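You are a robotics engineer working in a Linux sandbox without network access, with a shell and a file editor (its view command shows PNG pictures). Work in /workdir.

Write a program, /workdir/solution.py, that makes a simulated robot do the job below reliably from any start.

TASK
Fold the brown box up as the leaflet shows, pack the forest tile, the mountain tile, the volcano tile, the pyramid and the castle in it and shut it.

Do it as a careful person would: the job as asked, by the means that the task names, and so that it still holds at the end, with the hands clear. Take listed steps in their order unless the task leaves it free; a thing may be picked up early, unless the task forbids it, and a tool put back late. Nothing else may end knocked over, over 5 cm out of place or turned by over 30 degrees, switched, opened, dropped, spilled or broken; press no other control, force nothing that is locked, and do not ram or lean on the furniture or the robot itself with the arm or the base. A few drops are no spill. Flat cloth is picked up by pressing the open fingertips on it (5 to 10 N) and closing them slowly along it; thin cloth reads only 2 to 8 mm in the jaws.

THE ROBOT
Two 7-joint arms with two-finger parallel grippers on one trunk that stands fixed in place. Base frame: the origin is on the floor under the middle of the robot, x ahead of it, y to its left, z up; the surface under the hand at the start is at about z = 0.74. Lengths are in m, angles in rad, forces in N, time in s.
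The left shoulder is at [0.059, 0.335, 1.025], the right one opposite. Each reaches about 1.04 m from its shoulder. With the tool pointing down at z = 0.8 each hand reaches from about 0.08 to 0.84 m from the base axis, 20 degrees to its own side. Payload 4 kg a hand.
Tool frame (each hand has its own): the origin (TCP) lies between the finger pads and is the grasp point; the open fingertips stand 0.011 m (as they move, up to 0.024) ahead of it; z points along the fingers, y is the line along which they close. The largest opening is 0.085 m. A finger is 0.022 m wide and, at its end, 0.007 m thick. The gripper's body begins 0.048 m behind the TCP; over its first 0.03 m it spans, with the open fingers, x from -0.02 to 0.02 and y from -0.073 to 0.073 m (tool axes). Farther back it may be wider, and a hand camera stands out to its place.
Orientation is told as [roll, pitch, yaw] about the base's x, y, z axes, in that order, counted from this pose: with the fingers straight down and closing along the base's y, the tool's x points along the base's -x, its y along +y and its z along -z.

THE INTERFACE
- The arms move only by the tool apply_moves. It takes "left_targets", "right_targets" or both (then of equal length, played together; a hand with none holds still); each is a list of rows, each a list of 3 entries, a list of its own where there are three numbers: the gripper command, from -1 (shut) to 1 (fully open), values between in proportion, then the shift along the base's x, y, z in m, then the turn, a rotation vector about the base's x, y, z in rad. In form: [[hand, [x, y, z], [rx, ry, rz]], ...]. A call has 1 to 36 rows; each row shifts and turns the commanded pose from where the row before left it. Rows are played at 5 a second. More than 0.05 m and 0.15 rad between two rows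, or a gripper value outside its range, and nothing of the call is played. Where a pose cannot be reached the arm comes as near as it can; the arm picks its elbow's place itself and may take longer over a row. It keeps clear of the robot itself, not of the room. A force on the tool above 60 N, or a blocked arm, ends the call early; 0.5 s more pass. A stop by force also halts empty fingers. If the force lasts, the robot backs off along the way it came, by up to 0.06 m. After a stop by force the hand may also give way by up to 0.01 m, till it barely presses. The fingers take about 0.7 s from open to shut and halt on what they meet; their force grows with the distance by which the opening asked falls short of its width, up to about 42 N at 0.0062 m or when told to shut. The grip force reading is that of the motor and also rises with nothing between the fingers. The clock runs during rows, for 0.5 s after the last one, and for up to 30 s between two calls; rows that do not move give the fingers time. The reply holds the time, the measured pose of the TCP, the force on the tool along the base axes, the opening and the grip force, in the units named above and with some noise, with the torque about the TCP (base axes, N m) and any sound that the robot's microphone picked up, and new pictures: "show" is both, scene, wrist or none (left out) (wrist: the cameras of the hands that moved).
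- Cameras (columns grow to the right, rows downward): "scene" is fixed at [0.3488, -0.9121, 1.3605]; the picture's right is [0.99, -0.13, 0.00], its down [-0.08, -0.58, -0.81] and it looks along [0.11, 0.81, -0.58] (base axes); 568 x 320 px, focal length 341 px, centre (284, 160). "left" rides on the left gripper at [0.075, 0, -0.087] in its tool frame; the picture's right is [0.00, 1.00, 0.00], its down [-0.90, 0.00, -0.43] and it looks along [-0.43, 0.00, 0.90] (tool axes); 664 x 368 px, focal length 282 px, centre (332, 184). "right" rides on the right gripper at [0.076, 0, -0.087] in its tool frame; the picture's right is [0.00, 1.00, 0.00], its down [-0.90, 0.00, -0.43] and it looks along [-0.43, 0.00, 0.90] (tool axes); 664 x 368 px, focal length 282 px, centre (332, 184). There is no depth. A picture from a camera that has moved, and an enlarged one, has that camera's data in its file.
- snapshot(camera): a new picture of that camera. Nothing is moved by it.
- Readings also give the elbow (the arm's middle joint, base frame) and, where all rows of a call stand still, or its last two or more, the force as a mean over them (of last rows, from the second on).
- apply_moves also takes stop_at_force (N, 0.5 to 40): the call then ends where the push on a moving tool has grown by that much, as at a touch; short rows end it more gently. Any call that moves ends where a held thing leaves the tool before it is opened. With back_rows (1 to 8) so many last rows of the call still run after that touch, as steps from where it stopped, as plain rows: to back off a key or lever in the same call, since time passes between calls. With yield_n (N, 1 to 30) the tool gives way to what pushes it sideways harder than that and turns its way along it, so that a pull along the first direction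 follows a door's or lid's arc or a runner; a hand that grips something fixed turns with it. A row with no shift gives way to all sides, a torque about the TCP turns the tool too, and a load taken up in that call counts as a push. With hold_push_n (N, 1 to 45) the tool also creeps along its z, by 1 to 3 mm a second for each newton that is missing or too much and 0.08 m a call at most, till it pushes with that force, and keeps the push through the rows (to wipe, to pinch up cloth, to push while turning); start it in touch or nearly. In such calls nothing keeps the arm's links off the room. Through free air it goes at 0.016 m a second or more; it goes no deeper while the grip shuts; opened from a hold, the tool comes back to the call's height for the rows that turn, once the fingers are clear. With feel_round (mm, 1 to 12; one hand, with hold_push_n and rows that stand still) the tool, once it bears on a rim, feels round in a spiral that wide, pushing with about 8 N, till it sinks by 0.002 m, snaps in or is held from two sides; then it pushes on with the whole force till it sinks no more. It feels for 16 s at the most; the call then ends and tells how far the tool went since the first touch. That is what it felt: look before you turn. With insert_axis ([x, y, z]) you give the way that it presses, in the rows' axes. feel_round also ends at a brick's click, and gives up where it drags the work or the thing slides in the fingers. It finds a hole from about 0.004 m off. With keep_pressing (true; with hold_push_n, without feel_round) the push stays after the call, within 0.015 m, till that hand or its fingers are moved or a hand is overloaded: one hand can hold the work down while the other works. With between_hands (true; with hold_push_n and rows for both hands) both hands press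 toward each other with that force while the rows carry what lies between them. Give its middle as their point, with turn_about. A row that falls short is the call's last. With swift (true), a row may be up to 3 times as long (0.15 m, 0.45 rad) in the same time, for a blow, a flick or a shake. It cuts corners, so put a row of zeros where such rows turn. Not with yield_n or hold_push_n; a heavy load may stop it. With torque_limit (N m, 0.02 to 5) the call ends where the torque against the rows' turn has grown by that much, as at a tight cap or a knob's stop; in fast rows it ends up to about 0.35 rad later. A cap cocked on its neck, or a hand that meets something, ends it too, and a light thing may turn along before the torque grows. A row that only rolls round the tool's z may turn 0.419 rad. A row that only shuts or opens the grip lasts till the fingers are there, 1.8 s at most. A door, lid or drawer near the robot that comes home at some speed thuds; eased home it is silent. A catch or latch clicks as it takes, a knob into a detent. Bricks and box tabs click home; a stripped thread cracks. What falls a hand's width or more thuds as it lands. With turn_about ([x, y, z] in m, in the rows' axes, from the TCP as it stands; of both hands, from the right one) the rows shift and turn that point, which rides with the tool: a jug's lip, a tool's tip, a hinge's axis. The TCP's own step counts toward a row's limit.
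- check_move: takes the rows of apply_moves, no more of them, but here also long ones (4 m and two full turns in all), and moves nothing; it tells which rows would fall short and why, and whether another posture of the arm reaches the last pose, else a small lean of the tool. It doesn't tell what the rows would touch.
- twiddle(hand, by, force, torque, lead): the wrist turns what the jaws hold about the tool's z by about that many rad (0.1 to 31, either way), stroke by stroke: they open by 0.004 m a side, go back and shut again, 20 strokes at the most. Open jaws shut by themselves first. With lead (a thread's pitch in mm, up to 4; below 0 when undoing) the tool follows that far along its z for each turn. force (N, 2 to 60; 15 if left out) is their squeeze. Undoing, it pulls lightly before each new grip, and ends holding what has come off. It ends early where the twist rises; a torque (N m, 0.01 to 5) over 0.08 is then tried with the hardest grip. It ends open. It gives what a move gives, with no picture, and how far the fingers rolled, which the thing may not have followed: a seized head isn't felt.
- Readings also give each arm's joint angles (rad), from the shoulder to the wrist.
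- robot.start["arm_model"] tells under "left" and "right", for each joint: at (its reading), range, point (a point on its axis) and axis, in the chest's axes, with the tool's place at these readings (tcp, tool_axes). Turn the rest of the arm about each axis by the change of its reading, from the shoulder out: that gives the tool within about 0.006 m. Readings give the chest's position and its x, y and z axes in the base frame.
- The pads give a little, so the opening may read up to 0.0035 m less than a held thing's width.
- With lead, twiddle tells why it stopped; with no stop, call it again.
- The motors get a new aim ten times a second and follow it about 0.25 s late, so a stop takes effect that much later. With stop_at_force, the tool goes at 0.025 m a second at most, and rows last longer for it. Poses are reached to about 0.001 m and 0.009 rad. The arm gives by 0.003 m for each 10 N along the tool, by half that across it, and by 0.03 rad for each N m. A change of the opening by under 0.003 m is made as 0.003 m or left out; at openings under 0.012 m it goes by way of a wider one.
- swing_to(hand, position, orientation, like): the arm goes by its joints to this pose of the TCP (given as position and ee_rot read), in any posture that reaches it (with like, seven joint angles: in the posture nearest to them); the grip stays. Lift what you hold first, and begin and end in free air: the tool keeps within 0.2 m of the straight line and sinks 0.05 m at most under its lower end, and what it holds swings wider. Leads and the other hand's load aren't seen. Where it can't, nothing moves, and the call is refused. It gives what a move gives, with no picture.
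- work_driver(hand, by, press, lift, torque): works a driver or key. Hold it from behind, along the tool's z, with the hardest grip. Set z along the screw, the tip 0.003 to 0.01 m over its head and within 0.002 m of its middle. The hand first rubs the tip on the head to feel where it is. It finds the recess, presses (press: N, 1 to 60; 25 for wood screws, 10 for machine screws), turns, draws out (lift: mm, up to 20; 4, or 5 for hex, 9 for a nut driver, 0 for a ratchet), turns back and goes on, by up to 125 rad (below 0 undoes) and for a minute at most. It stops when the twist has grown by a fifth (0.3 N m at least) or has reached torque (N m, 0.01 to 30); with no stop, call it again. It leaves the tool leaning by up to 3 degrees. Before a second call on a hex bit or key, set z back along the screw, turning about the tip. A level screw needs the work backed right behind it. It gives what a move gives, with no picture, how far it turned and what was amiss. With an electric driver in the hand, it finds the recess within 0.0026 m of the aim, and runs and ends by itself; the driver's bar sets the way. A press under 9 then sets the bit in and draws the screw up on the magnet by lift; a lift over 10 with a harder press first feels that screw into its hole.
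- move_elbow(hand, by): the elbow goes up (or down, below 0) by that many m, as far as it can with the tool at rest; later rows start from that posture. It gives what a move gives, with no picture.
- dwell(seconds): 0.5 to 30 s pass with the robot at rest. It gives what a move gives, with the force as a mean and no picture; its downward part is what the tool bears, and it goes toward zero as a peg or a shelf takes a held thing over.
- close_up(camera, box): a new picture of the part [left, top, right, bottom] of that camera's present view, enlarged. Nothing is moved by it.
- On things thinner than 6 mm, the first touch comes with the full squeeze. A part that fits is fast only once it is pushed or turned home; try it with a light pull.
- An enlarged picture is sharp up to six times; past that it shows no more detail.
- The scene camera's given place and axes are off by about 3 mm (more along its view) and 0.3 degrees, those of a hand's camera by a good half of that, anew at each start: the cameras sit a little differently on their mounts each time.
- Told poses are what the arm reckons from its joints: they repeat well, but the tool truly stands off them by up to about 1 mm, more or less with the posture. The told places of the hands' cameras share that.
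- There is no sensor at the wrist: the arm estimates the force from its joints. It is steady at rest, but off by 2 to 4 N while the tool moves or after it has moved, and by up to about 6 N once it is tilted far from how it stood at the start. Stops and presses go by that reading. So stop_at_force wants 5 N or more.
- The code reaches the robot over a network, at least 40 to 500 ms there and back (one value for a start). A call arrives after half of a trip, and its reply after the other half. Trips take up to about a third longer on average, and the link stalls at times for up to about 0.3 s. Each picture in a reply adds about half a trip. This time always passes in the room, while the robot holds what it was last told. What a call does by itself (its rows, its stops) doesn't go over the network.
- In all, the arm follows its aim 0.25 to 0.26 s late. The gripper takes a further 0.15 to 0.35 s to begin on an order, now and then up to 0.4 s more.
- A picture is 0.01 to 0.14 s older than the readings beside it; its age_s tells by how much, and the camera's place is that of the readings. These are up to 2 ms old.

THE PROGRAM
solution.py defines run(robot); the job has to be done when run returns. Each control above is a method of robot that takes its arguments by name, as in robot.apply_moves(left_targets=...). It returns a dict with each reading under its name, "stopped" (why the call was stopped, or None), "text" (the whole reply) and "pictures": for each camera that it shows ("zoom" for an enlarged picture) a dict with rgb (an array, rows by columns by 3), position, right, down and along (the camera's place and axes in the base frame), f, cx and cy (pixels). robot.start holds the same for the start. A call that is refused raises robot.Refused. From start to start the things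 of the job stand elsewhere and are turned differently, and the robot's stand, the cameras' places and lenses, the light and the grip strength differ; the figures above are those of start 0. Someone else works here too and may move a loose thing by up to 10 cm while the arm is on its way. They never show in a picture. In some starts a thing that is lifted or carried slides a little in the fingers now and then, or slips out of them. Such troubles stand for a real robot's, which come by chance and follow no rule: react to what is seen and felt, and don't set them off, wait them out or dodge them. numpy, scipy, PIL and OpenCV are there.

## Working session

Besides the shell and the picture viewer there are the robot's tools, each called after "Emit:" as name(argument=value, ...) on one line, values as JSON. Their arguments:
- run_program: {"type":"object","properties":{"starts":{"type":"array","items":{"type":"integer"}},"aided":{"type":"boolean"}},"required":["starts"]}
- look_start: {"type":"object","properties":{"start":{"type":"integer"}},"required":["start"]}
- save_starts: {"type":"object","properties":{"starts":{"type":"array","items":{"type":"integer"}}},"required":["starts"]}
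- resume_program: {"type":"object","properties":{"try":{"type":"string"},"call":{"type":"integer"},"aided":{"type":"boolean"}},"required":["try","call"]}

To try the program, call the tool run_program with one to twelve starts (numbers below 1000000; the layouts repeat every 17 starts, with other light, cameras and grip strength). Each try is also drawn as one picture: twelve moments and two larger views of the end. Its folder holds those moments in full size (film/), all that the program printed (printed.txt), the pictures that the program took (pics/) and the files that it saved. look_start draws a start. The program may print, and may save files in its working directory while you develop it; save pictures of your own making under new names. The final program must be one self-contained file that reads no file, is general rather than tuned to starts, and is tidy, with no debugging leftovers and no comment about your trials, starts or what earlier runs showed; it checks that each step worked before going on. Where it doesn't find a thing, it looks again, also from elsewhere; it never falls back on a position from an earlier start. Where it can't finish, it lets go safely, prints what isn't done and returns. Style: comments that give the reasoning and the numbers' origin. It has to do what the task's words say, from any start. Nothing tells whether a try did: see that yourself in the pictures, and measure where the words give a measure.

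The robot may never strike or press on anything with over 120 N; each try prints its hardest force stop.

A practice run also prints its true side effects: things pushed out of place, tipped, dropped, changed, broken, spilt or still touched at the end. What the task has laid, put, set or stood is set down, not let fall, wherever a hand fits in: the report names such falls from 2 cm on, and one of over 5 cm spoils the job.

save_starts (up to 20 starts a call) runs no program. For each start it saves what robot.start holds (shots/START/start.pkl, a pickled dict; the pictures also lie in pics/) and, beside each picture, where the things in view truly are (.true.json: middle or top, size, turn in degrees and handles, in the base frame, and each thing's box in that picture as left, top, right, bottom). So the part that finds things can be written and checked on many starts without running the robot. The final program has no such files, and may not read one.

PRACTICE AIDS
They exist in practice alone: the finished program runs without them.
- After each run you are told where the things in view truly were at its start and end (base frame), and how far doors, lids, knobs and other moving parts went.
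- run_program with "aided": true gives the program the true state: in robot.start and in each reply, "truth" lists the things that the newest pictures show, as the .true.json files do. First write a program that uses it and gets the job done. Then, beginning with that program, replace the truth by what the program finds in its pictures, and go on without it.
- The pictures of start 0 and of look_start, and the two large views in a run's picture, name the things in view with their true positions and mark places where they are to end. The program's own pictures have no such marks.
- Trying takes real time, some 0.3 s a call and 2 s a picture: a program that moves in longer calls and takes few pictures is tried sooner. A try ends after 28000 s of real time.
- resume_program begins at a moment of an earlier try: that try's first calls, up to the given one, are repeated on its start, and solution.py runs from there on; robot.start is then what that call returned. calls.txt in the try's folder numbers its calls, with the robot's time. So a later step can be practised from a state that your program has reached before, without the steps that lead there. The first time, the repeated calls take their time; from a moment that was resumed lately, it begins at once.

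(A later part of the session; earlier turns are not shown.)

Emit:
resume_program(try="072_start104", call=135, aided=true)

```text
start 104: the program ran to its end; ended at 1032 s after 409 calls; force stops 0; side effects: none; picture: runs/073_start104/film.png
truly, at the start (base frame, m): brown box middle [0.391, -0.251, 0.741], turned -180.0 degrees; forest tile middle [0.584, 0.117, 0.756], turned -2.0 degrees; brown box inside top [0.391, -0.253, 0.743], turned -180.0 degrees; mountain tile middle [0.5, 0.12, 0.756], turned -2.0 degrees; volcano tile middle [0.415, 0.124, 0.756], turned -2.0 degrees; pyramid middle [0.541, 0.039, 0.756], turned -2.0 degrees; castle middle [0.451, 0.042, 0.756], turned -2.0 degrees; tile board middle [0.498, 0.08, 0.743], turned 88.0 degrees; brown box left side middle [0.512, -0.251, 0.741], turned to 0.0 degrees (shut 90.0, open 0.0); brown box left back ear middle [0.513, -0.357, 0.741], turned to 0.0 degrees (shut 90.0, open 0.0); brown box back wall middle [0.392, -0.358, 0.741], turned to -0.0 degrees (shut 90.0, open 0.0); flannel middle [0.626, 0.301, 0.756], its own corners [[0.742, 0.35, 0.741], [0.678, 0.267, 0.741], [0.548, 0.232, 0.741], [0.552, 0.381, 0.741]], 33% lying open; brown box left front ear middle [0.512, -0.143, 0.741], turned to -0.0 degrees (shut 90.0, open 0.0); brown box front wall middle [0.391, -0.145, 0.741], turned to -0.0 degrees (shut 90.0, open 0.0); brown box left lid wing middle [0.503, -0.461, 0.741], turned to 0.0 degrees (shut 90.0, open 0.0); brown box wall top middle [0.391, -0.117, 0.741], turned to -0.0 degrees (shut 90.0, open 0.0)
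truly, at the end (base frame, m): brown box middle [0.425, -0.212, 0.741], turned -178.0 degrees; forest tile middle [0.584, 0.117, 0.756], turned -2.0 degrees; brown box inside top [0.425, -0.214, 0.743], turned -178.0 degrees; mountain tile middle [0.5, 0.12, 0.756], turned -2.0 degrees; volcano tile middle [0.415, 0.124, 0.756], turned -2.0 degrees; pyramid middle [0.541, 0.039, 0.756], turned -2.0 degrees; castle middle [0.451, 0.042, 0.756], turned -2.0 degrees; brown box inner wall middle [0.422, -0.118, 0.8], turned to 72.5 degrees (shut 90.0, open 0.0); brown box wall top middle [0.421, -0.099, 0.783], turned to 21.9 degrees (shut 90.0, open 0.0); brown box left front ear middle [0.491, -0.13, 0.767], turned to 85.6 degrees (shut 90.0, open 0.0); brown box front wall middle [0.422, -0.115, 0.761], turned to 51.0 degrees (shut 90.0, open 0.0); brown box right front ear middle [0.354, -0.134, 0.767], turned to 85.9 degrees (shut 90.0, open 0.0); brown box left side middle [0.522, -0.21, 0.766], turned to 87.7 degrees (shut 90.0, open 0.0); brown box lid middle [0.43, -0.42, 0.741], turned to -0.0 degrees (shut 90.0, open 0.0); brown box right side middle [0.327, -0.215, 0.766], turned to 88.2 degrees (shut 90.0, open 0.0); brown box lid flap middle [0.433, -0.516, 0.742], turned to 0.0 degrees (shut 90.0, open 0.0)
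truly, parts that move: brown box left side turns from 90 (shut) to 0 (open) degrees: 0 at the start, 0 to 146.1 on the way, 87.7 at the end; brown box left back ear turns from 90 (shut) to 0 (open) degrees: 0 at the start, -27.8 to 147.1 on the way, 84.8 at the end; brown box back wall turns from 90 (shut) to 0 (open) degrees: -0 at the start, -0 to 0.3 on the way, 0 at the end; brown box left front ear turns from 90 (shut) to 0 (open) degrees: -0 at the start, -27.8 to 147.6 on the way, 85.6 at the end; brown box front wall turns from 90 (shut) to 0 (open) degrees: -0 at the start, -0.2 to 90.6 on the way, 51 at the end; brown box left lid wing turns from 90 (shut) to 0 (open) degrees: 0 at the start, 0 to 0.1 on the way, 0.1 at the end; brown box wall top turns from 90 (shut) to 0 (open) degrees: -0 at the start, -0.2 to 54 on the way, 21.9 at the end; brown box inner wall turns from 90 (shut) to 0 (open) degrees: 0 at the start, 0 to 128.3 on the way, 72.5 at the end
  MISHAP #260 the front wall does not latch @_run_code/<module>/run/attempt/fold_front
  MISHAP #403 the front wall does not latch @_run_code/<module>/run/attempt/fold_front
  MISHAP #538 the front wall does not latch @_run_code/<module>/run/attempt/fold_front
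FAILED in fold_front #544 Trouble('the front wall does not latch')
```

```bash
cd /workdir; A=1 ./L 073 | cut -c1-150 | head -70
```

```text
== fold_front #135 t=297
     #137 l F[-0.2 10.7  8.5] e[2.5 8.2 2.1] w58.1
     #138 l F[-0.1 13.1  5.7] e[ 2.3 11.2 -0.5] w58.3
     #139 l F[ 0.5 15.3  4.2] e[ 2.4 12.7 -1.5] w58.8
     #140 l F[ 1.8 11.4 15.7] e[4.4 8.4 7.7] w59.5
     #145 l F[-0.7 -2.7  5.6] e[-1.3 -3.8  2.6] w18.7
     #146 l F[-0.5 -3.3  0.8] e[-1.1 -2.9 -0.7] w10.3
      fit 0.71
      fit 0.71
      fit 0.71
  look #154 [ 461.6 -215.9    0.1] err [-0.4  0.1  0.1] fw 51/51 wt 54/25 iw 43/72 fs 88/? ns 89/?
      fit 0.52
      fit 0.53
      fit 0.52
  look #159 [ 463.1 -215.7    0.1] err [1.1 0.3 0.1] fw 51/51 wt 53/25 iw 43/72 fs 88/88 ns 88/88
     #162 r F[-1.5 -2.  26.3] e[ 3.5  0.2 10.7] w0.0
     #163 r F[-1.5 -2.  38.2] e[ 5.   0.3 15.7] w0.0
      fit 0.50
      fit 0.51
      fit 0.51
  look #167 [ 463.3 -215.6    0. ] err [1.3 0.4 0. ] fw 51/51 wt 53/25 iw 43/72 fs 88/88 ns 88/88
     #171 l F[  2.9 -13.7   5.8] e[-0.8 -9.1  4.8] w41.3
     #172 l F[  3.4 -16.4   2.5] e[ -1.6 -11.    2.9] w40.1
      fit 0.71
      fit 0.71
      fit 0.71
  look #180 [ 458.5 -215.6    0.2] err [-0.5  0.4  0.2] fw 51/51 wt 54/25 iw 43/72 fs 88/? ns 88/?
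      fit 0.51
      fit 0.51
      fit 0.51
      fit 0.70
      fit 0.69
      fit 0.69
  look #185 [ 460.1 -215.5    0.2] err [1.1 0.5 0.2] fw 51/51 wt 54/25 iw 43/72 fs 88/88 ns 88/88
     #188 r F[-0.6 -1.5 24.6] e[ 3.  -1.  10.5] w0.0
     #189 r F[-0.6 -1.8 36. ] e[ 4.4 -0.8 15.2] w0.0
      fit 0.52
      fit 0.52
      fit 0.52
      fit 0.74
      fit 0.72
      fit 0.75
  look #193 [ 459.8 -215.     0.1] err [0.8 1.  0.1] fw 51/51 wt 53/25 iw 43/72 fs 87/88 ns 88/88
     #197 l F[  2.5 -10.4   8.3] e[-0.5 -8.3  7.1] w43.9
     #198 l F[  4.2 -13.9   4.7] e[ -0.6 -10.5   5.8] w43.9
      fit 0.70
      fit 0.70
      fit 0.70
  look #206 [ 455.6 -215.1    0.2] err [-1.4  0.9  0.2] fw 51/51 wt 52/22 iw 42/72 fs 88/? ns 89/?
      fit 0.49
      fit 0.50
      fit 0.50
      fit 0.66
      fit 0.67
      fit 0.66
  look #211 [ 457.4 -215.1    0.2] err [0.4 0.9 0.2] fw 51/51 wt 52/22 iw 42/72 fs 88/88 ns 88/88
     #215 r F[-1.7 -2.8 29.1] e[ 3.6  0.4 10.6] w0.0
     #216 r F[-0.8 -2.7 36.2] e[ 4.5  0.5 13.7] w0.0
      fit 0.48
      fit 0.51
      fit 0.48
      fit 0.75
      fit 0.75
      fit 0.75
  look #220 [ 457.3 -215.3    0.1] err [0.3 0.7 0.1] fw 51/51 wt 52/22 iw 42/72 fs 87/88 ns 88/88
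     #224 l F[  1.6 -10.2   7.3] e[-1.  -8.4  5.8] w42.0
     #225 l F[  3.4 -14.2   3.8] e[ -1.7 -10.4   4.1] w42.0
      fit 0.70
      fit 0.70
      fit 0.70
```

```bash
cd /workdir; ls; wc -l src/*.py; cat mk.py; cat m.sh
```

```text
L
__pycache__
b.sh
dev
fitc.py
lay.py
m.sh
mk.py
mont.py
ortho.py
pics
runs
shots
solution.py
src
start0
  318 src/a_rig.py
  308 src/b_see.py
  248 src/c_room.py
  264 src/d_fold.py
  124 src/dbg.py
  208 src/e_tiles.py
  266 src/f_lid.py
   57 src/g_main.py
   12 src/x_survey.py
 1805 total
#!/usr/bin/env python3
"""mk.py first last [run]: dev solution with steps first..last; with run, from that run's saved state"""
import sys,glob,pickle,os,py_compile,zlib
STEPS="find_blank make_room fold_sides fold_ears fold_front slide_box crease_lid raise_lid pack_tiles shut_lid".split()
a,b=STEPS.index(sys.argv[1]),STEPS.index(sys.argv[2])
parts=[p for p in sorted(glob.glob('/workdir/src/[a-g]_*.py'))]
src='\n\n'.join(open(p).read() for p in parts); st='None'
if len(sys.argv)>3:
    r=glob.glob('/workdir/runs/%s*'%sys.argv[3])[0]; S=pickle.load(open(r+'/states.pkl','rb')); s=S.get(STEPS[a]) or S['end']
    st='__import__("zlib").decompress(%r)'%zlib.compress(pickle.dumps(s)); print('resume',os.path.basename(r),s['n'])
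src+='\nDEV_STEPS=%r\nDEV_STATE=%s\n'%(STEPS[a:b+1],st)+open('/workdir/src/dbg.py').read()
if os.environ.get('X'): src+='\n'+open('/workdir/dev/'+os.environ['X']).read()
open('/workdir/solution.py','w').write(src); py_compile.compile('/workdir/solution.py',doraise=True); print('ok')
#!/bin/bash
# join source parts into solution.py
out=/workdir/solution.py; : > $out; first=1
for f in "$@"; do [ $first = 1 ] || printf '\n\n' >> $out; cat /workdir/src/$f.py >> $out; first=0; done
python3 -m py_compile $out && echo ok
```

```bash
cd /workdir; cat src/a_rig.py src/c_room.py
```

```text
"""Fold the tile box from its flat blank, pack the five tiles and shut the lid.

Lengths are in mm, angles in degrees and forces in N; only Rig and View deal in the robot's units.
The box frame has its origin on the table under the middle of the box's floor: u runs across the
box (+u is the side far from the robot), v toward the front wall, z up.

Creased card springs back to 0.5 to 0.6 of the angle it was bent to. So panels that have to stand
by themselves (sides, ears, flap) are bent far past square, while the lid's wings are bent only to
square: their spring against the side walls is all that keeps the lid shut.
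"""
import itertools
import re

import cv2
import numpy as np
from scipy.spatial.transform import Rotation
from scipy.stats import siegelslopes

DEG = np.pi / 180
TABLE = 740.0
UP = np.array([0.0, 0.0, 1.0])
HANDS = ("left", "right")
FINGERS_DOWN = np.diag([-1.0, 1.0, -1.0])
SHOULDER = {"left": np.array([59.0, 335, 1025]), "right": np.array([59.0, -335, 1025])}
WRIST = 310.0               # from the TCP back to the wrist's centre (arm_model)
WRIST_RANGE = (255, 720)    # from the shoulder, with the elbow folded and almost straight


class Trouble(Exception):
    """A step that could not be done; the text says which."""


def sin(a):
    return np.sin(a * DEG)


def cos(a):
    return np.cos(a * DEG)


def turn(vector):
    """Rotation matrix of a rotation vector in degrees."""
    return Rotation.from_rotvec(np.asarray(vector, float) * DEG).as_matrix()


def about_z(a):
    return np.array([[cos(a), -sin(a), 0], [sin(a), cos(a), 0], [0, 0, 1]])


def wrap(a, period=360):
    return (a + period / 2) % period - period / 2


def finger_length(opening):
    """How far the fingertips stand ahead of the TCP: 24 mm shut, 11 mm open, on an arc between."""
    return np.interp(opening, [0, 20, 40, 60, 85], [24, 23.7, 22, 18.7, 11])


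class Pose:
    """A hand's TCP, its yaw, the way its wrist leans (x, y) and its opening.

    Yaw is kept wound rather than wrapped, so that the last joint never has to pass its stop: the
    left hand works between 0 and 330, the right one between 0 and -330.
    """

    def __init__(self, p, yaw, lean=(0, 0), opening=0):
        self.p = np.array(p, float)
        self.yaw = yaw
        self.lean = np.array(lean, float)
        self.opening = opening
        self.R = turn([-self.lean[1], self.lean[0], 0]) @ about_z(yaw) @ FINGERS_DOWN

    @property
    def tip(self):
        return self.p + self.R[:, 2] * finger_length(self.opening)

    @property
    def wrist(self):
        return self.p - self.R[:, 2] * WRIST

    def toward(self, other, t):
        return Pose(self.p + (other.p - self.p) * t, self.yaw + (other.yaw - self.yaw) * t,
                    self.lean + (other.lean - self.lean) * t, other.opening)

    def same(self, other):
        return (np.linalg.norm(self.p - other.p) < 3 and np.linalg.norm(self.R - other.R) < 0.02
                and self.opening == other.opening)

    def moved(self, shift):
        return Pose(self.p + shift, self.yaw, self.lean, self.opening)

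    def opened(self, opening):
        return Pose(self.p, self.yaw, self.lean, opening)

    def at_height(self, z):
        """The same pose with the fingertips z above the table."""
        return self.moved(UP * (TABLE + z - self.tip[2]))


def reach_margin(hand, wrist):
    """How far a wrist place (or an array of them) lies inside the arm's range."""
    d = np.linalg.norm(wrist - SHOULDER[hand], axis=-1)
    return np.minimum(d - WRIST_RANGE[0], WRIST_RANGE[1] - d)


class Frame:
    """A place and a heading on the table."""

    def __init__(self, x, y, yaw):
        self.x, self.y, self.yaw = x, y, yaw

    @property
    def R(self):
        return about_z(self.yaw)

    def world(self, p):
        return np.asarray(p, float) @ self.R.T + [self.x, self.y, TABLE]

    def local(self, p):
        return (np.asarray(p, float) - [self.x, self.y, TABLE]) @ self.R

    def pose(self, p, yaw, lean=(0, 0), opening=0, spot=(0, 0)):
        """The pose that puts a spot of the fingertips at p.

        The spot is told from the middle between the tips, along u and v as they lie on the hand
        before it leans. A finger's end is 22 mm wide and 7 mm thick.
        """
        q = Pose([0, 0, 0], yaw + self.yaw, self.R[:2, :2] @ lean, opening)
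        in_tool = (about_z(yaw) @ FINGERS_DOWN).T @ [*spot, 0] + UP * finger_length(opening)
        return q.moved(self.world(p) - q.R @ in_tool)


class Rig:
    """The two arms. Rows are relative, so the commanded pose of each hand is tracked in `aim`."""

    def __init__(self, robot):
        self.robot = robot
        self.reply = robot.start
        self.model = robot.start["arm_model"]
        self.clicks = 0
        self.aim = {}
        for hand, sense in zip(HANDS, (1, -1)):
            q = self.pose(hand, sense * (180 - self.reply[hand + "_joint angles"][6] / DEG))
            self.aim[hand] = q.opened(min(q.opening, 85))

    def pose(self, hand, near=None):
        """The measured pose, with its yaw wound like the commanded one."""
        near = self.aim[hand].yaw if near is None else near
        R = Rotation.from_euler("xyz", self.reply[hand + "_ee_rot"]).as_matrix()
        flat = max(np.hypot(R[0, 2], R[1, 2]), 1e-9)
        lean = R[:2, 2] / flat * np.arctan2(flat, R[2, 2]) / DEG
        upright = turn([lean[1], -lean[0], 0]) @ R
        yaw = near + wrap(np.arctan2(upright[1, 0], upright[0, 0]) / DEG - near)
        return Pose(np.array(self.reply[hand + "_position"]) * 1000, yaw, lean, self.width(hand))

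    def width(self, hand):
        return self.reply[hand + "_gripper_width"] * 1000

    def force(self, hand):
        return np.array(self.reply[hand + "_ft_force"])

    def adopt(self, hand):
        """Take the measured pose as the commanded one, as the robot does when it ends a call."""
        self.aim[hand] = self.pose(hand).opened(self.aim[hand].opening)

    def dwell(self, seconds):
        self.reply = self.robot.dwell(seconds=seconds)

    def _rows(self, hand, way, step):
        poses, last = [], self.aim[hand]
        for q in [way] if isinstance(way, Pose) else way:
            angle = np.hypot(q.yaw - last.yaw, np.linalg.norm(q.lean - last.lean))
            # 7.5 degrees a row stays under the limit of 0.15 rad when turn and lean add up.
            n = max(1, int(np.ceil(max(np.linalg.norm(q.p - last.p) / step, angle / 7.5) - 1e-6)))
            poses += [last.toward(q, (k + 1) / n) for k in range(n)]
            last = q
        return poses

    def move(self, ways, step=40, rest=1, carrying=False, **limits):
        """Lead each hand of `ways` through its pose or list of poses, `step` mm a row at most.

        Returns why the robot ended the move early, or None.
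        """
        plan = {hand: self._rows(hand, way, step) for hand, way in ways.items()}
        count = max(len(poses) for poses in plan.values()) + rest
        for poses in plan.values():
            poses += poses[-1:] * (count - len(poses))
        for first in range(0, count, 36):
            targets = {}
            for hand, poses in plan.items():
                chain = [self.aim[hand]] + poses[first:first + 36]
                targets[hand + "_targets"] = [
                    [float(np.clip(b.opening / 42.5 - 1, -1, 1)), ((b.p - a.p) / 1000).tolist(),
                     Rotation.from_matrix(b.R @ a.R.T).as_rotvec().tolist()]
                    for a, b in zip(chain, chain[1:])]
                self.aim[hand] = chain[-1]
            self.reply = self.robot.apply_moves(**targets, **limits, show="none")
            self.clicks += self.reply["text"].count("click")
            stopped = self.reply["stopped"] or ""
            if stopped or (limits and "out of reach" in self.reply["text"]):
                row = re.search(r"row (\d+)", stopped)
                at = min(first + (int(row.group(1)) if row else 36), count) - 1
                for hand, poses in plan.items():
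                    self.aim[hand] = poses[at]
                    self.adopt(hand)
                for hand in set(HANDS) - set(plan):
                    self._press_on(hand)
                if carrying or "left the tool" not in stopped:
                    return stopped or "out of reach"
                # Card that slides off the fingers, as it is meant to, reads as a lost load.
                return self.move({hand: poses[at:] for hand, poses in plan.items()}, step, 0, **limits)
        return None

    def _press_on(self, hand):
        """A stop takes the push out of both arms: give it back to one that was holding the card."""
        wanted = self.aim[hand]
        bent = np.linalg.norm(self.pose(hand).p - wanted.p)
        if bent > 5 and np.linalg.norm(self.force(hand)) < 0.4 * bent:
            self.adopt(hand)
            self.move({hand: wanted}, step=6)

    def travel(self, ways, step=40, rest=0):
        """A move that ends in free air, where the hand has to arrive as told."""
        goals = {hand: way if isinstance(way, Pose) else way[-1] for hand, way in ways.items()}
        for _ in range(3):
            stopped = self.move(ways, step, rest)
            if stopped:
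                raise Trouble("a hand ran into something: " + stopped)
            misses = {hand: np.linalg.norm(self.pose(hand).p - q.p) for hand, q in goals.items()}
            ways = {hand: goals[hand] for hand in goals if misses[hand] > 2.5}
            if not ways:
                return
            if max(np.linalg.norm(self.force(hand)) for hand in ways) > 14:
                raise Trouble("a hand is caught on something")
            for hand in ways:
                self.adopt(hand)
        if max(misses.values()) > 15:
            raise Trouble("a hand did not get where it was sent")

    def raise_elbow(self, hand):
        """As the hand leans toward its shoulder the elbow follows, and the wrist gets straight."""
        if self.reply[hand + "_joint angles"][5] < 30 * DEG:
            self.reply = self.robot.move_elbow(hand=hand, by=0.15)

    def straighten(self, hand):
        """Stand a hand upright by its joints, if the wrist is all but straight.

        From there rows can take joint 6 through zero, after which the arm throws its elbow about.
        """
        joints, q = self.reply[hand + "_joint angles"], self.aim[hand]
        if joints[5] < 14 * DEG:
            goal = Pose((q.p + q.wrist) / 2, q.yaw, opening=q.opening).at_height(q.tip[2] - TABLE + 30)
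            try:
                self.reply = self.robot.swing_to(
                    hand=hand, position=(goal.p / 1000).tolist(),
                    orientation=Rotation.from_matrix(goal.R @ FINGERS_DOWN).as_euler("xyz").tolist(),
                    like=[*joints[:4], 0, 0.7, float(np.clip(joints[4] + joints[6], -3, 3))])
            except self.robot.Refused:
                return      # the other arm is in the way, and rows will have to do
            self.adopt(hand)

    def over(self, hand, goal, height):
        """The way to `goal` that crosses with the fingertips at least `height` above the table."""
        def lifted(q):
            return q.at_height(max(height, q.tip[2] - TABLE))
        return [lifted(self.aim[hand]), lifted(goal), goal]

    def give(self, hand):
        """Compliance of the fingertips in mm per N.

        Measured by pressing on the table: 1200 N m/rad in the four big joints, 700 in the wrist,
        and the stated give of 0.15 mm/N across the tool and nearly twice that along it.
        """
        model, angles = self.model[hand], self.reply[hand + "_joint angles"]
        points = np.array(model["point"] + [model["tcp"]])
        axes = np.array(model["axis"])
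        for i in range(7):
            R = turn(axes[i] * (angles[i] - model["at"][i]) / DEG)
            points[i + 1:] = (points[i + 1:] - points[i]) @ R.T + points[i]
            axes[i + 1:] = axes[i + 1:] @ R.T
        along = self.aim[hand].R[:, 2]
        J = np.cross(axes, points[7] + along * 0.02 - points[:7]).T
        joints = 1000 * (J / ([1200] * 4 + [700] * 3)) @ J.T
        return joints + 0.15 * np.eye(3) + 0.13 * np.outer(along, along)

    @staticmethod
    def loaded(q, force, give):
        """The aim that leaves the tool at q while `force` acts on it; 2 mm is the joints' slack."""
        return q.moved(-give @ force - 2 * UP)

    def press(self, spots, force):
        """Come down from just above and bear on each hand's spot with `force`, straight down."""
        self.travel({hand: q.moved(10 * UP) for hand, q in spots.items()}, rest=1)
        free = {hand: self.force(hand) for hand in spots}
        give = {hand: self.give(hand) for hand in spots}
        # An arm that is bent by more than 33 mm counts as blocked, and is let off.
        most = {hand: 31 / np.linalg.norm(give[hand] @ UP) for hand in spots}
        load = {hand: min(force, 30, most[hand]) for hand in spots}
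        ways = {hand: [q] for hand, q in spots.items()}
        for _ in range(4):
            self.move({hand: way + [self.loaded(spots[hand], UP * load[hand], give[hand])]
                       for hand, way in ways.items()}, step=6)
            felt = {hand: (self.force(hand) - free[hand])[2] for hand in spots}
            more = {hand: min(force - felt[hand], most[hand] - load[hand]) for hand in spots}
            if max(map(abs, more.values())) < 3:
                break
            for hand in spots:
                ways[hand], load[hand] = [], load[hand] + more[hand]
        if min(felt.values()) < force / 2:
            raise Trouble("the card could not be held down")

    def bend(self, hand, q, limit=24):
        """Make up for the arm's give until the tool really stands at q, or pushes with `limit`."""
        for _ in range(2):
            miss = q.p - self.pose(hand).p
            if np.linalg.norm(miss) < 0.8 or np.linalg.norm(self.force(hand)) > limit:
                return
            self.move({hand: self.aim[hand].moved(miss)}, step=4)
# ---------------------------------------------------------------------------------------------
# Finding the blank, and a place on the table where there is room to fold it

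GOOD_FIT = 0.6      # share of the outline; the rest may lie against the board or the floor


class Room:
    """A map of the bare table: how far each place lies from the nearest thing or edge."""
    CELL = 5
    CORNER = np.array([100, -900])

    def __init__(self, views, box):
        x, y = np.meshgrid(np.arange(100, 1100, self.CELL), np.arange(-900, 600, self.CELL))
        ground = np.dstack([x, y, np.full(x.shape, TABLE)])
        bare = np.any([sample(self._bare(view, box), view.project(ground)) > 0.5 for view in views], 0)
        # Grey floor can pass for table here and there, so the near edge is taken as a line.
        rows = np.flatnonzero(bare.any(1) & (y[:, 0] < 0))
        slope, edge = siegelslopes(x[rows, bare[rows].argmax(1)], y[rows, 0])
        top = (x >= edge + slope * y).astype(np.uint8)
        blank = filled(x.shape, [self._cells(slab) for slab in box.slabs()])
        free = cv2.morphologyEx(bare.astype(np.uint8) | blank, cv2.MORPH_CLOSE, np.ones((5, 5)))
        self.to_things = self._distance(free | (1 - top))
        self.to_anything = self._distance(free & top)

    @staticmethod
    def _bare(view, box):
        """The smooth grey patches next to the card; shadows are too soft to break them up."""
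        light = np.log(cv2.GaussianBlur(view.rgb[..., 1], (0, 0), 1.5))
        smooth = (np.hypot(*np.gradient(light)) < 0.025) & (view.card < -0.5)
        count, labels = cv2.connectedComponents(cv2.erode(smooth.astype(np.uint8), np.ones((3, 3))))
        rim = (cv2.dilate(view.covered(box.slabs()), np.ones((25, 25))) > 0) & (labels > 0)
        shares = np.bincount(labels[rim], minlength=count)
        if not shares.any():
            return np.zeros(view.shape, np.float32)
        # The leaflet is brighter and warmer than the table, the robot's stand darker.
        table = labels == np.argmax(np.bincount(labels.ravel()) * (shares > 0))
        keep = [k for k in np.flatnonzero(shares > 60)
                if abs(np.median(light[rim & (labels == k)]) - np.median(light[rim & table])) < 0.25
                and abs(view.brown[labels == k].mean() - view.brown[table].mean()) < 0.04]
        return cv2.dilate(np.isin(labels, keep).astype(np.float32), np.ones((5, 5)))

    def _cells(self, points):
        return (points[..., :2] - self.CORNER) / self.CELL

    def _distance(self, free):
        inside, outside = (cv2.distanceTransform(m, cv2.DIST_L2, 5) for m in (free, 1 - free))
        return (inside - outside) * self.CELL

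    def best_place(self, box, area, poses):
        """The place where an area around the box is free and the hands reach all their poses.

        `area` is an outline in the box frame; poses(box) lists (hand, pose) at the ends of reach.
        """
        rim = np.vstack([np.linspace(a, b, 12) for a, b in zip(area, area[1:] + area[:1])])
        rim = np.vstack([rim, rim[::3] * 0.7, rim[::3] * 0.35])
        x, y = np.meshgrid(np.arange(350, 700, 5.0), np.arange(-400, 50, 5.0))
        shifts = np.c_[x.ravel(), y.ravel(), np.zeros(x.size)]
        best = (-np.inf,)
        for yaw in range(-15, 16, 3):
            here = box.placed(0, 0, yaw)
            points = shifts[:, None] + here.world(np.c_[rim, np.zeros(len(rim))])
            room = sample(self.to_anything, self._cells(points), -100).min(1)
            reach = np.min([reach_margin(hand, shifts + q.wrist) for hand, q in poses(here)], 0)
            # The scarcer of the two counts most; where both are ample, stay square and near.
            score = (np.minimum(np.minimum(room + 10, reach), 25)
                     + 0.2 * (np.minimum(room, 25) + np.minimum(reach, 45)) - 0.15 * abs(yaw)
                     - 0.005 * np.hypot(x - box.x, y - box.y).ravel())
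            k = np.argmax(score)
            if score[k] > best[0]:
                best = score[k], box.placed(*shifts[k, :2], yaw), room[k], reach[k]
        if best[2] < -20 or best[3] < -5:
            raise Trouble("there is no room for the box within reach")
        return best[1]

    def path(self, box, goal):
        """Small steps from one place to another that brush the things around as little as can be."""
        start = np.array([box.x, box.y, box.yaw])
        change = np.array([goal.x - box.x, goal.y - box.y, wrap(goal.yaw - box.yaw)])
        corners = box.local(np.vstack(box.slabs()))

        def steps(shift, turned, back):
            via = start + change * [shift, shift, turned] + [0, -back, 0]
            return [box.placed(*place) for a, b in ((start, via), (via, start + change))
                    for place in np.linspace(a, b, 2 + int(np.max(abs(b - a) / [10, 10, 2])))[1:]]

        def brush(path):
            points = np.array([step.world(corners) for step in path])
            return max(5 - sample(self.to_things, self._cells(points), 100).min(1)[2:].min(initial=5), 0)

        paths = [steps(*way) for way in itertools.product((0.5, 1, 0), (0.5, 0, 1), (0, 30))]
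        return min(paths, key=lambda path: brush(path) + 0.03 * len(path))


class Job:
    """The rig, what is known of the box and the room, and the ways to look at and hold the box."""

    def __init__(self, robot):
        self.rig = Rig(robot)
        self.mounts = {hand: np.zeros(6) for hand in HANDS}
        self.box = self.room = self.seen = self.unsure = None
        self.holds, self.tiles, self.packed = {}, {}, {}

    def view(self, hand):
        balls = np.vstack([arm_balls(self.rig, h, whole=h != hand) for h in HANDS])
        picture = self.rig.robot.snapshot(camera=hand)["pictures"][hand]
        return View(picture, hand, self.mounts[hand], balls)

    def stand(self, poses):
        """Bring the hands to these poses, crossing no lower than they are to end."""
        rig = self.rig
        ways = {hand: rig.over(hand, q, q.tip[2] - TABLE) for hand, q in poses.items()
                if not q.same(rig.aim[hand])}
        if ways:
            rig.travel(ways, rest=1)

    def views_from(self, poses):
        self.stand(poses)
        return [self.view(hand) for hand in poses]

    def look(self, poses, loose=None, choices=({},)):
        """Find the box anew from these poses, or from higher up. Returns how far it had moved.

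        `choices` are guesses at hinges that may stand anywhere; `loose` is as in fit_box.
        """
        for rise in (0, 70, 140):
            views = self.views_from({hand: q.moved(rise * UP) for hand, q in poses.items()})
            box, found = locate_box(views, self.box, loose or {}, choices)
            if found > GOOD_FIT:
                moved, self.box, self.seen = box.apart(self.box), box, (views, found)
                return moved
        raise Trouble("the box is not to be seen")

    def expect(self, watch, loose, choices):
        """Note, before bending anything, how to see what came of it: a mishap may come between."""
        self.unsure = watch, loose, choices

    def check(self):
        if self.unsure:
            watch, loose, choices = self.unsure
            self.look(watch(self.box), loose, choices)
            self.unsure = None

    def lift(self, hand, height=110):
        """Straight up, slowly at first: the arm is still bent if it has been pressing."""
        q = self.rig.aim[hand]
        self.holds.pop(hand, None)
        if q.tip[2] - TABLE < height:
            clear = min(max(self.rig.pose(hand).tip[2] - TABLE + 12, 15), height)
            self.rig.move({hand: q.at_height(clear)}, step=10, rest=0)
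            self.rig.travel({hand: q.at_height(height)})
        self.rig.straighten(hand)

    def hold(self, hand, spot, force, watch):
        """Bear on the card at spot(box), while the other hand sees from watch(box) that it is there."""
        rig = self.rig
        if self.holds.get(hand) is spot:
            return
        for other in set(self.holds) - {hand}:
            self.lift(other)
        for _ in range(4):
            self.stand(watch(self.box))
            self.lift(hand, 90)
            rig.travel({hand: rig.over(hand, spot(self.box).at_height(75), 100)})
            rig.raise_elbow(hand)
            if self.look(watch(self.box)) > 10:
                continue
            if not rig.move({hand: spot(self.box).moved(10 * UP)}, step=20, rest=0, stop_at_force=12):
                rig.press({hand: spot(self.box)}, force)
                if self.look(watch(self.box)) < 7:
                    self.holds[hand] = spot
                    return
        raise Trouble("the box could not be held")


def floor_spot(box):
    """The left hand on the front of the floor, leaning out of the right hand's way."""
    return box.pose([15, 58, CARD], 90, (0, 35), 0, (0, 11))


def over_blank(box):
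    return {"left": floor_spot(box).at_height(130), "right": box.pose([0, -205, 130], -270, (0, -10))}


def from_front(box):
    return {"left": box.pose([0, 110, 150], 270)}


def find_blank(job):
    """Find the blank, map the table and measure how the hand cameras sit on their mounts.

    A camera that sits off its place sees the blank shifted one way from one side and the other way
    from the other, so each hand looks from both sides, and from high and low.
    """
    table = Frame(0, 0, 0)
    for shift in ([0, 0, 0], [40, -80, 20], [-40, 60, 20]):
        def high(left, left_yaw, right, right_yaw):
            return {"left": table.pose(np.add(left, shift), left_yaw, opening=85),
                    "right": table.pose(np.add(right, shift), right_yaw, opening=85)}

        views = job.views_from(high([450, 110, 320], 0, [480, -240, 320], -90))
        views += job.views_from(high([470, 100, 320], 90, [590, -380, 320], -180))
        views += job.views_from(high([470, 60, 320], 270, [490, -380, 320], -270))
        box = search_box(views, Box(500, -150, 0), 340, range(-180, 180, 6))
        box, found = fit_box(views, box, {})
        if found < GOOD_FIT - 0.2:
            continue
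        views += job.views_from(from_front(box))
        views += job.views_from(over_blank(box))
        # Each arm stands a millimetre or so off its reckoning, so each is fitted by itself.
        fits = [fit_box([v for v in views if v.hand == hand], box, dict.fromkeys(HINGES, 0.3), job.mounts)
                for hand in HANDS]
        if min(found for _, found in fits) > GOOD_FIT:
            box = fits[1][0]
            job.box, job.room = box, Room(views, box)
            return
    raise Trouble("the blank was not found")


def tail_spot(box, lean=0):
    return box.pose([0, -305, CARD], -270, (lean, 0), 0, (7 * np.sign(lean), 0))


def drag(job, area, poses, head_spot):
    """Drag the card to where `area` is free and `poses` are in reach, a fingertip on each end."""
    rig, goal = job.rig, job.room.best_place(job.box, area, poses)
    for _ in range(6):
        if job.box.apart(goal) < 9:
            return
        if job.look(over_blank(job.box)) > 10:
            continue
        # Near its shoulder the right hand has to lean away from it.
        lean = np.interp(job.box.world([0, -305, 0])[0], [300, 420], [15, 0])
        path = [{"left": head_spot(box), "right": tail_spot(box, lean)}
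                for box in [job.box] + job.room.path(job.box, goal)]
        rig.travel({hand: q.at_height(70) for hand, q in path[0].items()})
        rig.press(path[0], 9)
        # The pads grip the card (0.6) better than the card the table (0.4), but bend the arms
        # back by 4 mm in doing so.
        ways = {}
        for hand in HANDS:
            way = [step[hand].moved(rig.aim[hand].p - path[0][hand].p) for step in path[1:]]
            ahead = way[-1].p - rig.aim[hand].p
            ways[hand] = way + [way[-1].moved(4 * ahead / max(np.linalg.norm(ahead), 4))]
        rig.move(ways)
        job.box = job.box.placed(goal.x, goal.y, goal.yaw)
        job.look(over_blank(job.box))
    if job.box.apart(goal) > 25:
        raise Trouble("the box could not be moved to a free place")
```

```bash
cd /workdir; cat src/d_fold.py
```

```text
# ---------------------------------------------------------------------------------------------
# Folding

class Flap:
    """A flat panel with a free edge, as the right or left hand's pad works on it.

    The hand leans 5 degrees outward, so that only the outer finger reaches the table.
    """

    def __init__(self, box, hand, hinge, out, length, yaw, opening):
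        self.box, self.hand, self.length, self.yaw, self.opening = box, hand, length, yaw, opening
        self.hinge, self.way = np.array(hinge, float), np.array(out, float)
        self.out = box.R @ [*out, 0]

    def pad(self, r, z, lean=5):
        """The pad's lower edge r outward of the hinge and z above the table."""
        return self.box.pose([*(self.hinge + self.way * r), z], self.yaw, lean * self.way,
                             self.opening, self.way * self.opening / 2)

    def behind(self, angle):
        """The pad's edge on the outer face of the panel at this angle, 10 mm from its end."""
        r, half = self.length - 10, CARD / 2
        return self.pad(r * cos(angle) + half * sin(angle), half + r * sin(angle) - half * cos(angle))

    def hook(self, rig, top=60, push=15, stiffness=5.5, more=0, lean=5):
        """Pry the panel off the table: no finger gets under it.

        The pad pushes on the cut edge with `push`, along the card, and takes it round by friction
        against the crease's `stiffness` (1.6 N m per m of crease). The edge is found by touch,
        with the fingertip bearing on the table with 5 N. Once the edge is up, the push may grow
        by `more` and the hand come over to `lean`. Returns whether it stayed on the pad.
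        """
        hand, out, length = self.hand, self.out, self.length
        rig.travel({hand: rig.over(hand, self.pad(length + 10, 12), 90)}, rest=1)
        give, free = rig.give(hand), rig.force(hand)
        want = out * (push + 1) + UP * 5
        rig.move({hand: [rig.loaded(self.pad(length + r, 0), out * force + UP * 5, give)
                         for r, force in ((10, 0), (2, 3), (0, push + 1))]}, step=4)
        for _ in range(4):
            excess = rig.force(hand) - free - want
            excess = out * (excess @ out) + UP * excess[2]
            if np.abs(excess).max() < 3:
                break
            rig.move({hand: rig.aim[hand].moved(0.85 * give @ excess)}, step=4)
        self.hinge += self.way * np.clip((rig.pose(hand).p - self.pad(length, 0).p) @ out + 1, -3, 3)
        slack = rig.aim[hand].p - rig.loaded(self.pad(length, 0), want, give).p
        arc = []
        for a in np.linspace(0, top, 11):
            force = ((push + np.interp(a, [10, 25], [0, more])) * (out * cos(a) + UP * sin(a))
                     + stiffness * np.interp(a, [0, 20, 60], [0, 1, 0.7]) * (out * sin(a) - UP * cos(a)))
            q = self.pad(length * cos(a), length * sin(a), np.interp(a, [20, top], [5, lean]))
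            arc.append(rig.loaded(q, force, give).moved(slack * np.interp(a, [0, 40], [1, 0])))
        rig.move({hand: arc}, step=6)
        held = np.linalg.norm(rig.force(hand) - free) > 6
        rig.travel({hand: [self.pad((length + 4) * cos(top), (length + 4) * sin(top), lean),
                           self.pad(length + 12, length * sin(top))]}, step=15)
        return held

    def sweep(self, rig, angle, seconds):
        """Get behind the pried-up panel, bend it to `angle` and hold it there: creases creep."""
        hand, length = self.hand, self.length
        rig.travel({hand: rig.over(hand, self.pad(length + 8, 4), 0)}, step=20)
        way = [self.pad(length * cos(a), max(3, length * sin(a) - 12)) for a in range(20, 61, 10)]
        rig.move({hand: way + [self.behind(a) for a in np.linspace(70, angle, 9)]}, step=8)
        rig.bend(hand, self.behind(angle))
        if seconds:
            rig.dwell(seconds)
        rig.travel({hand: [self.behind(a) for a in np.linspace(angle, 70, 5)]
                    + [self.pad(length - 5, length - 10), self.pad(length - 5, 90)]}, step=20)


def crease(job, name, flap, watch, rest, angle, seconds, **prying):
    """Bend a panel until it stands by itself at rest = (least, wanted) degrees.

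    flap(box) tells how it is worked; `angle` and `seconds` are those of the first try.
    """
    for _ in range(6):
        if job.box.angles[name] >= rest[0]:
            return
        work = flap(job.box)
        if job.box.angles[name] < 15 and not work.hook(job.rig, **prying):
            job.look(watch(job.box), {name: 2}, [{name: 5}])
            continue
        job.expect(watch, {name: 15}, [{name: a} for a in range(0, 111, 5)])
        work.sweep(job.rig, angle, seconds)
        job.check()
        if job.box.angles[name] > 15:
            # It keeps about half of what is added to the bend.
            angle = min(angle + 2 * (rest[1] - job.box.angles[name]), angle + 8, 176)
    if job.box.angles[name] < rest[0] - 3:
        raise Trouble(f"the {name} does not stay up")


def side_flap(box, k):
    return Flap(box, "right", (k * 96.5, -22), (k, 0), 49, -270, 85)


def from_behind(box):
    return {"right": box.pose([0, -110, 150], -270)}


def fold_sides(job):
    """Both sides must stand at 85 or more, or the inner wall will land on their ears."""
    job.hold("left", floor_spot, 35, from_behind)
    for k, side in SIDE.items():
        crease(job, f"{side} side", lambda box: side_flap(box, k), from_behind, (85.5, 88), 151, 20)
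        for end in END.values():
            job.box.angles[f"{side} {end} ear"] = -9   # levered outward by the deep bend
        job.look(from_behind(job.box), {f"{side} {end} ear": 8 for end in END.values()})


def ear_grip(box, hand, k, j, angle, opening=0, z=25):
    """A hand astride the ear of side k and end j, 40 mm from its hinge."""
    yaw = 180 - 90 * k if hand == "left" else 90 * k - 180
    if (hand, k, j) == ("right", 1, 1):
        yaw = -270
    return box.pose([k * (96.5 - 40 * sin(angle)), j * (78.5 + 40 * cos(angle)), z],
                    yaw + k * j * angle, opening=opening)


def fold_ear(job, hand, k, j, watch):
    """Pinch an ear and turn it in; a push would lean its side wall outward again."""
    rig, name = job.rig, f"{SIDE[k]} {END[j]} ear"
    for _ in range(3):
        def grip(*args):
            return ear_grip(job.box, hand, k, j, *args)

        now = job.box.angles[name]
        rig.travel({hand: rig.over(hand, grip(now, 44, 65), 90)})
        if not rig.move({hand: grip(now, 44)}, step=20, rest=0, stop_at_force=10):
            rig.move({hand: grip(max(now, 0))}, rest=3)
            if 0.8 < rig.width(hand) < 6:
                job.expect(watch, {name: 10}, [{name: a} for a in range(0, 71, 10)])
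                rig.move({hand: [grip(a) for a in np.linspace(max(now, 0), 148, 21)]})
                rig.dwell(4)
                rig.move({hand: [grip(a) for a in np.linspace(148, 86, 10)]}, rest=0)
                rig.move({hand: grip(86, 30)}, rest=3)
                job.lift(hand, 90)
                job.box.angles[name], job.unsure = 86, None
                return
            rig.move({hand: grip(now, 44)}, rest=3)
        job.lift(hand)
        job.look(watch(job.box), {name: 10})
    raise Trouble(f"the {name} could not be gripped")


def aside_spot(box):
    return box.pose([-32, 20, CARD], 90, (-12, 30), 0, (-7, 11))


def back_spot(box):
    return box.pose([0, -55, CARD], -180, (0, -25), 0, (0, -7))


def fold_ears(job):
    """The right hand does three ears; for the last it holds, and the left does it."""
    for k, j, spot in ((1, -1, floor_spot), (-1, -1, floor_spot), (1, 1, aside_spot)):
        if job.box.angles[f"{SIDE[k]} {END[j]} ear"] < 80:
            job.hold("left", spot, 30, from_behind)
            fold_ear(job, "right", k, j, from_behind)
    if job.box.angles["near front ear"] < 80:
        job.stand(from_behind(job.box))
        job.hold("right", back_spot, 35, from_front)
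        fold_ear(job, "left", -1, 1, from_front)


def wall_grip(box, opening=0):
    """The left hand astride the front wall and the inner wall, low down."""
    return box.pose([0, 78.8, 14], 180, opening=opening)


def wall_top_spot(box):
    return box.pose([-80, 75, 55], -270, (-12, -25))


def roll_front(job):
    """Raise the front wall and roll the inner wall over it, in one stroke of a finger."""
    def finger(v, z, lean, opening, behind=7):
        return job.box.pose([0, v, z], 180, (0, lean), opening, (0, -opening / 2 - behind))

    # The back of the finger gets under the curled-up edge and takes it over the top, 15 mm from
    # that edge. The hand is shut while it is low, where the second finger would meet the board.
    stroke = [(205, 45, 25, 0), (188, 9, 25, 0), (177, 9, 25, 0), (164, 29, 25, 0), (144, 50, 25, 0),
              (132, 62, 23, 10), (115, 74, 20, 24), (97, 81, 17, 38), (77, 83, 15, 50),
              (66, 82, 15, 50), (55, 79, 15, 50), (47, 72, 15, 50), (40, 65, 15, 50), (34, 58, 15, 50)]
    if job.box.angles["front wall"] > 30:
        # Rolled before and sprung open, it stands lower.
        stroke = [(160, 100, 25, 0), (150, 50, 25, 0), (105, 53, 20, 24), (75, 58, 15, 50),
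                  (50, 58, 15, 50), (34, 56, 15, 50)]
    rig, stroke = job.rig, [finger(*q) for q in stroke]
    rig.travel({"left": rig.over("left", stroke[0], 45)}, rest=2)
    rig.travel({"left": stroke[1]}, step=20)
    rig.move({"left": stroke[2:]}, step=6)
    # Then its pad swings the inner wall down about its hinge (v 75.5, z 51), while the other
    # finger backs the front wall.
    way = []
    for c in range(0, 81, 10):
        v, z = 75.5 - 38 * cos(c) - 1.5 * sin(c), 51 - 38 * sin(c) + 1.5 * cos(c)
        lean = np.interp(c, [15, 60], [15, 0])
        way.append(finger(v, z, lean, (84 - v) / cos(lean), 0))
    rig.move({"left": way}, step=3)
    rig.move({"left": wall_grip(job.box)}, rest=4)


def click_tabs(job):
    """Press on the wall's top while the pinch comes and goes, until the tabs click into the slots.

    A tight pinch brings the tabs over the slots but keeps the inner wall from sliding down.
    """
    rig, box = job.rig, job.box
    near = box.pose([-70, 10, 95], -270, (-8, -25))
    job.lift("right", 90)
    rig.travel({"right": [near, wall_top_spot(box).at_height(80)]})
    rig.raise_elbow("right")
    rig.move({"left": wall_grip(box, 13)}, rest=4)
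    rig.press({"right": wall_top_spot(box)}, 27)
    for opening in (0, 13) * 4:
        if rig.clicks >= 2:
            break
        rig.move({"left": wall_grip(box, opening)}, rest=4)
    rig.move({"right": wall_top_spot(box).at_height(70)}, step=10, rest=0)
    rig.travel({"right": [near, near.moved(box.R @ [35, -60, 40])]})
    job.lift("right")


def fold_front(job):
    rig, names = job.rig, ("front wall", "wall top", "inner wall")
    # Latched; sprung open at one or the other of the top's creases; pried up only; flat.
    states = [dict(zip(names, angles))
              for angles in ((89, 83, 97), (50, 25, 65), (50, 50, 40), (0, 0, 25), (0, 0, 0))]
    for _ in range(5):
        if job.box.angles["front wall"] > 80:
            job.box = job.box.folded(states[0])
            return
        job.hold("right", back_spot, 35, from_front)
        job.expect(lambda box: {**from_front(box), **from_behind(box)}, dict.fromkeys(names, 6), states)
        rig.clicks = 0
        # Prying about the wall's top curls the far end up; the whole plate would slip off.
        plate = Flap(job.box, "left", (0, 135), (0, 1), 50.3, 180, 55)
        if job.box.angles["inner wall"] > 12 or plate.hook(rig, 66, push=17, stiffness=6, more=11, lean=-20):
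            roll_front(job)
            if 2 * CARD < rig.width("left") < 5 * CARD:
                click_tabs(job)
            rig.move({"left": wall_grip(job.box, 85)}, rest=4)
        for hand in HANDS:
            job.lift(hand)
        job.check()
    raise Trouble("the front wall does not latch")


def folding_poses(box):
    """The poses of the first half of the job that are nearest to and farthest from the shoulders."""
    return [("left", floor_spot(box)), ("left", wall_grip(box)), ("right", wall_top_spot(box)),
            ("left", ear_grip(box, "left", -1, 1, 148)), ("right", ear_grip(box, "right", 1, 1, 0)),
            ("right", ear_grip(box, "right", -1, -1, 0)), ("right", back_spot(box)),
            ("right", side_flap(box, -1).pad(60, 0)), ("right", side_flap(box, 1).pad(60, 0)),
            ("right", tail_spot(box))]


def make_room(job):
    """Bring the blank to where the hands get all round it."""
    area = [(-158, -280), (-100, -345), (100, -345), (165, -280), (175, 140), (100, 212),
            (-100, 212), (-158, 140)]
    drag(job, area, folding_poses, lambda box: box.pose([0, 160, CARD], 90, (0, 12), 0, (0, 11)))
```

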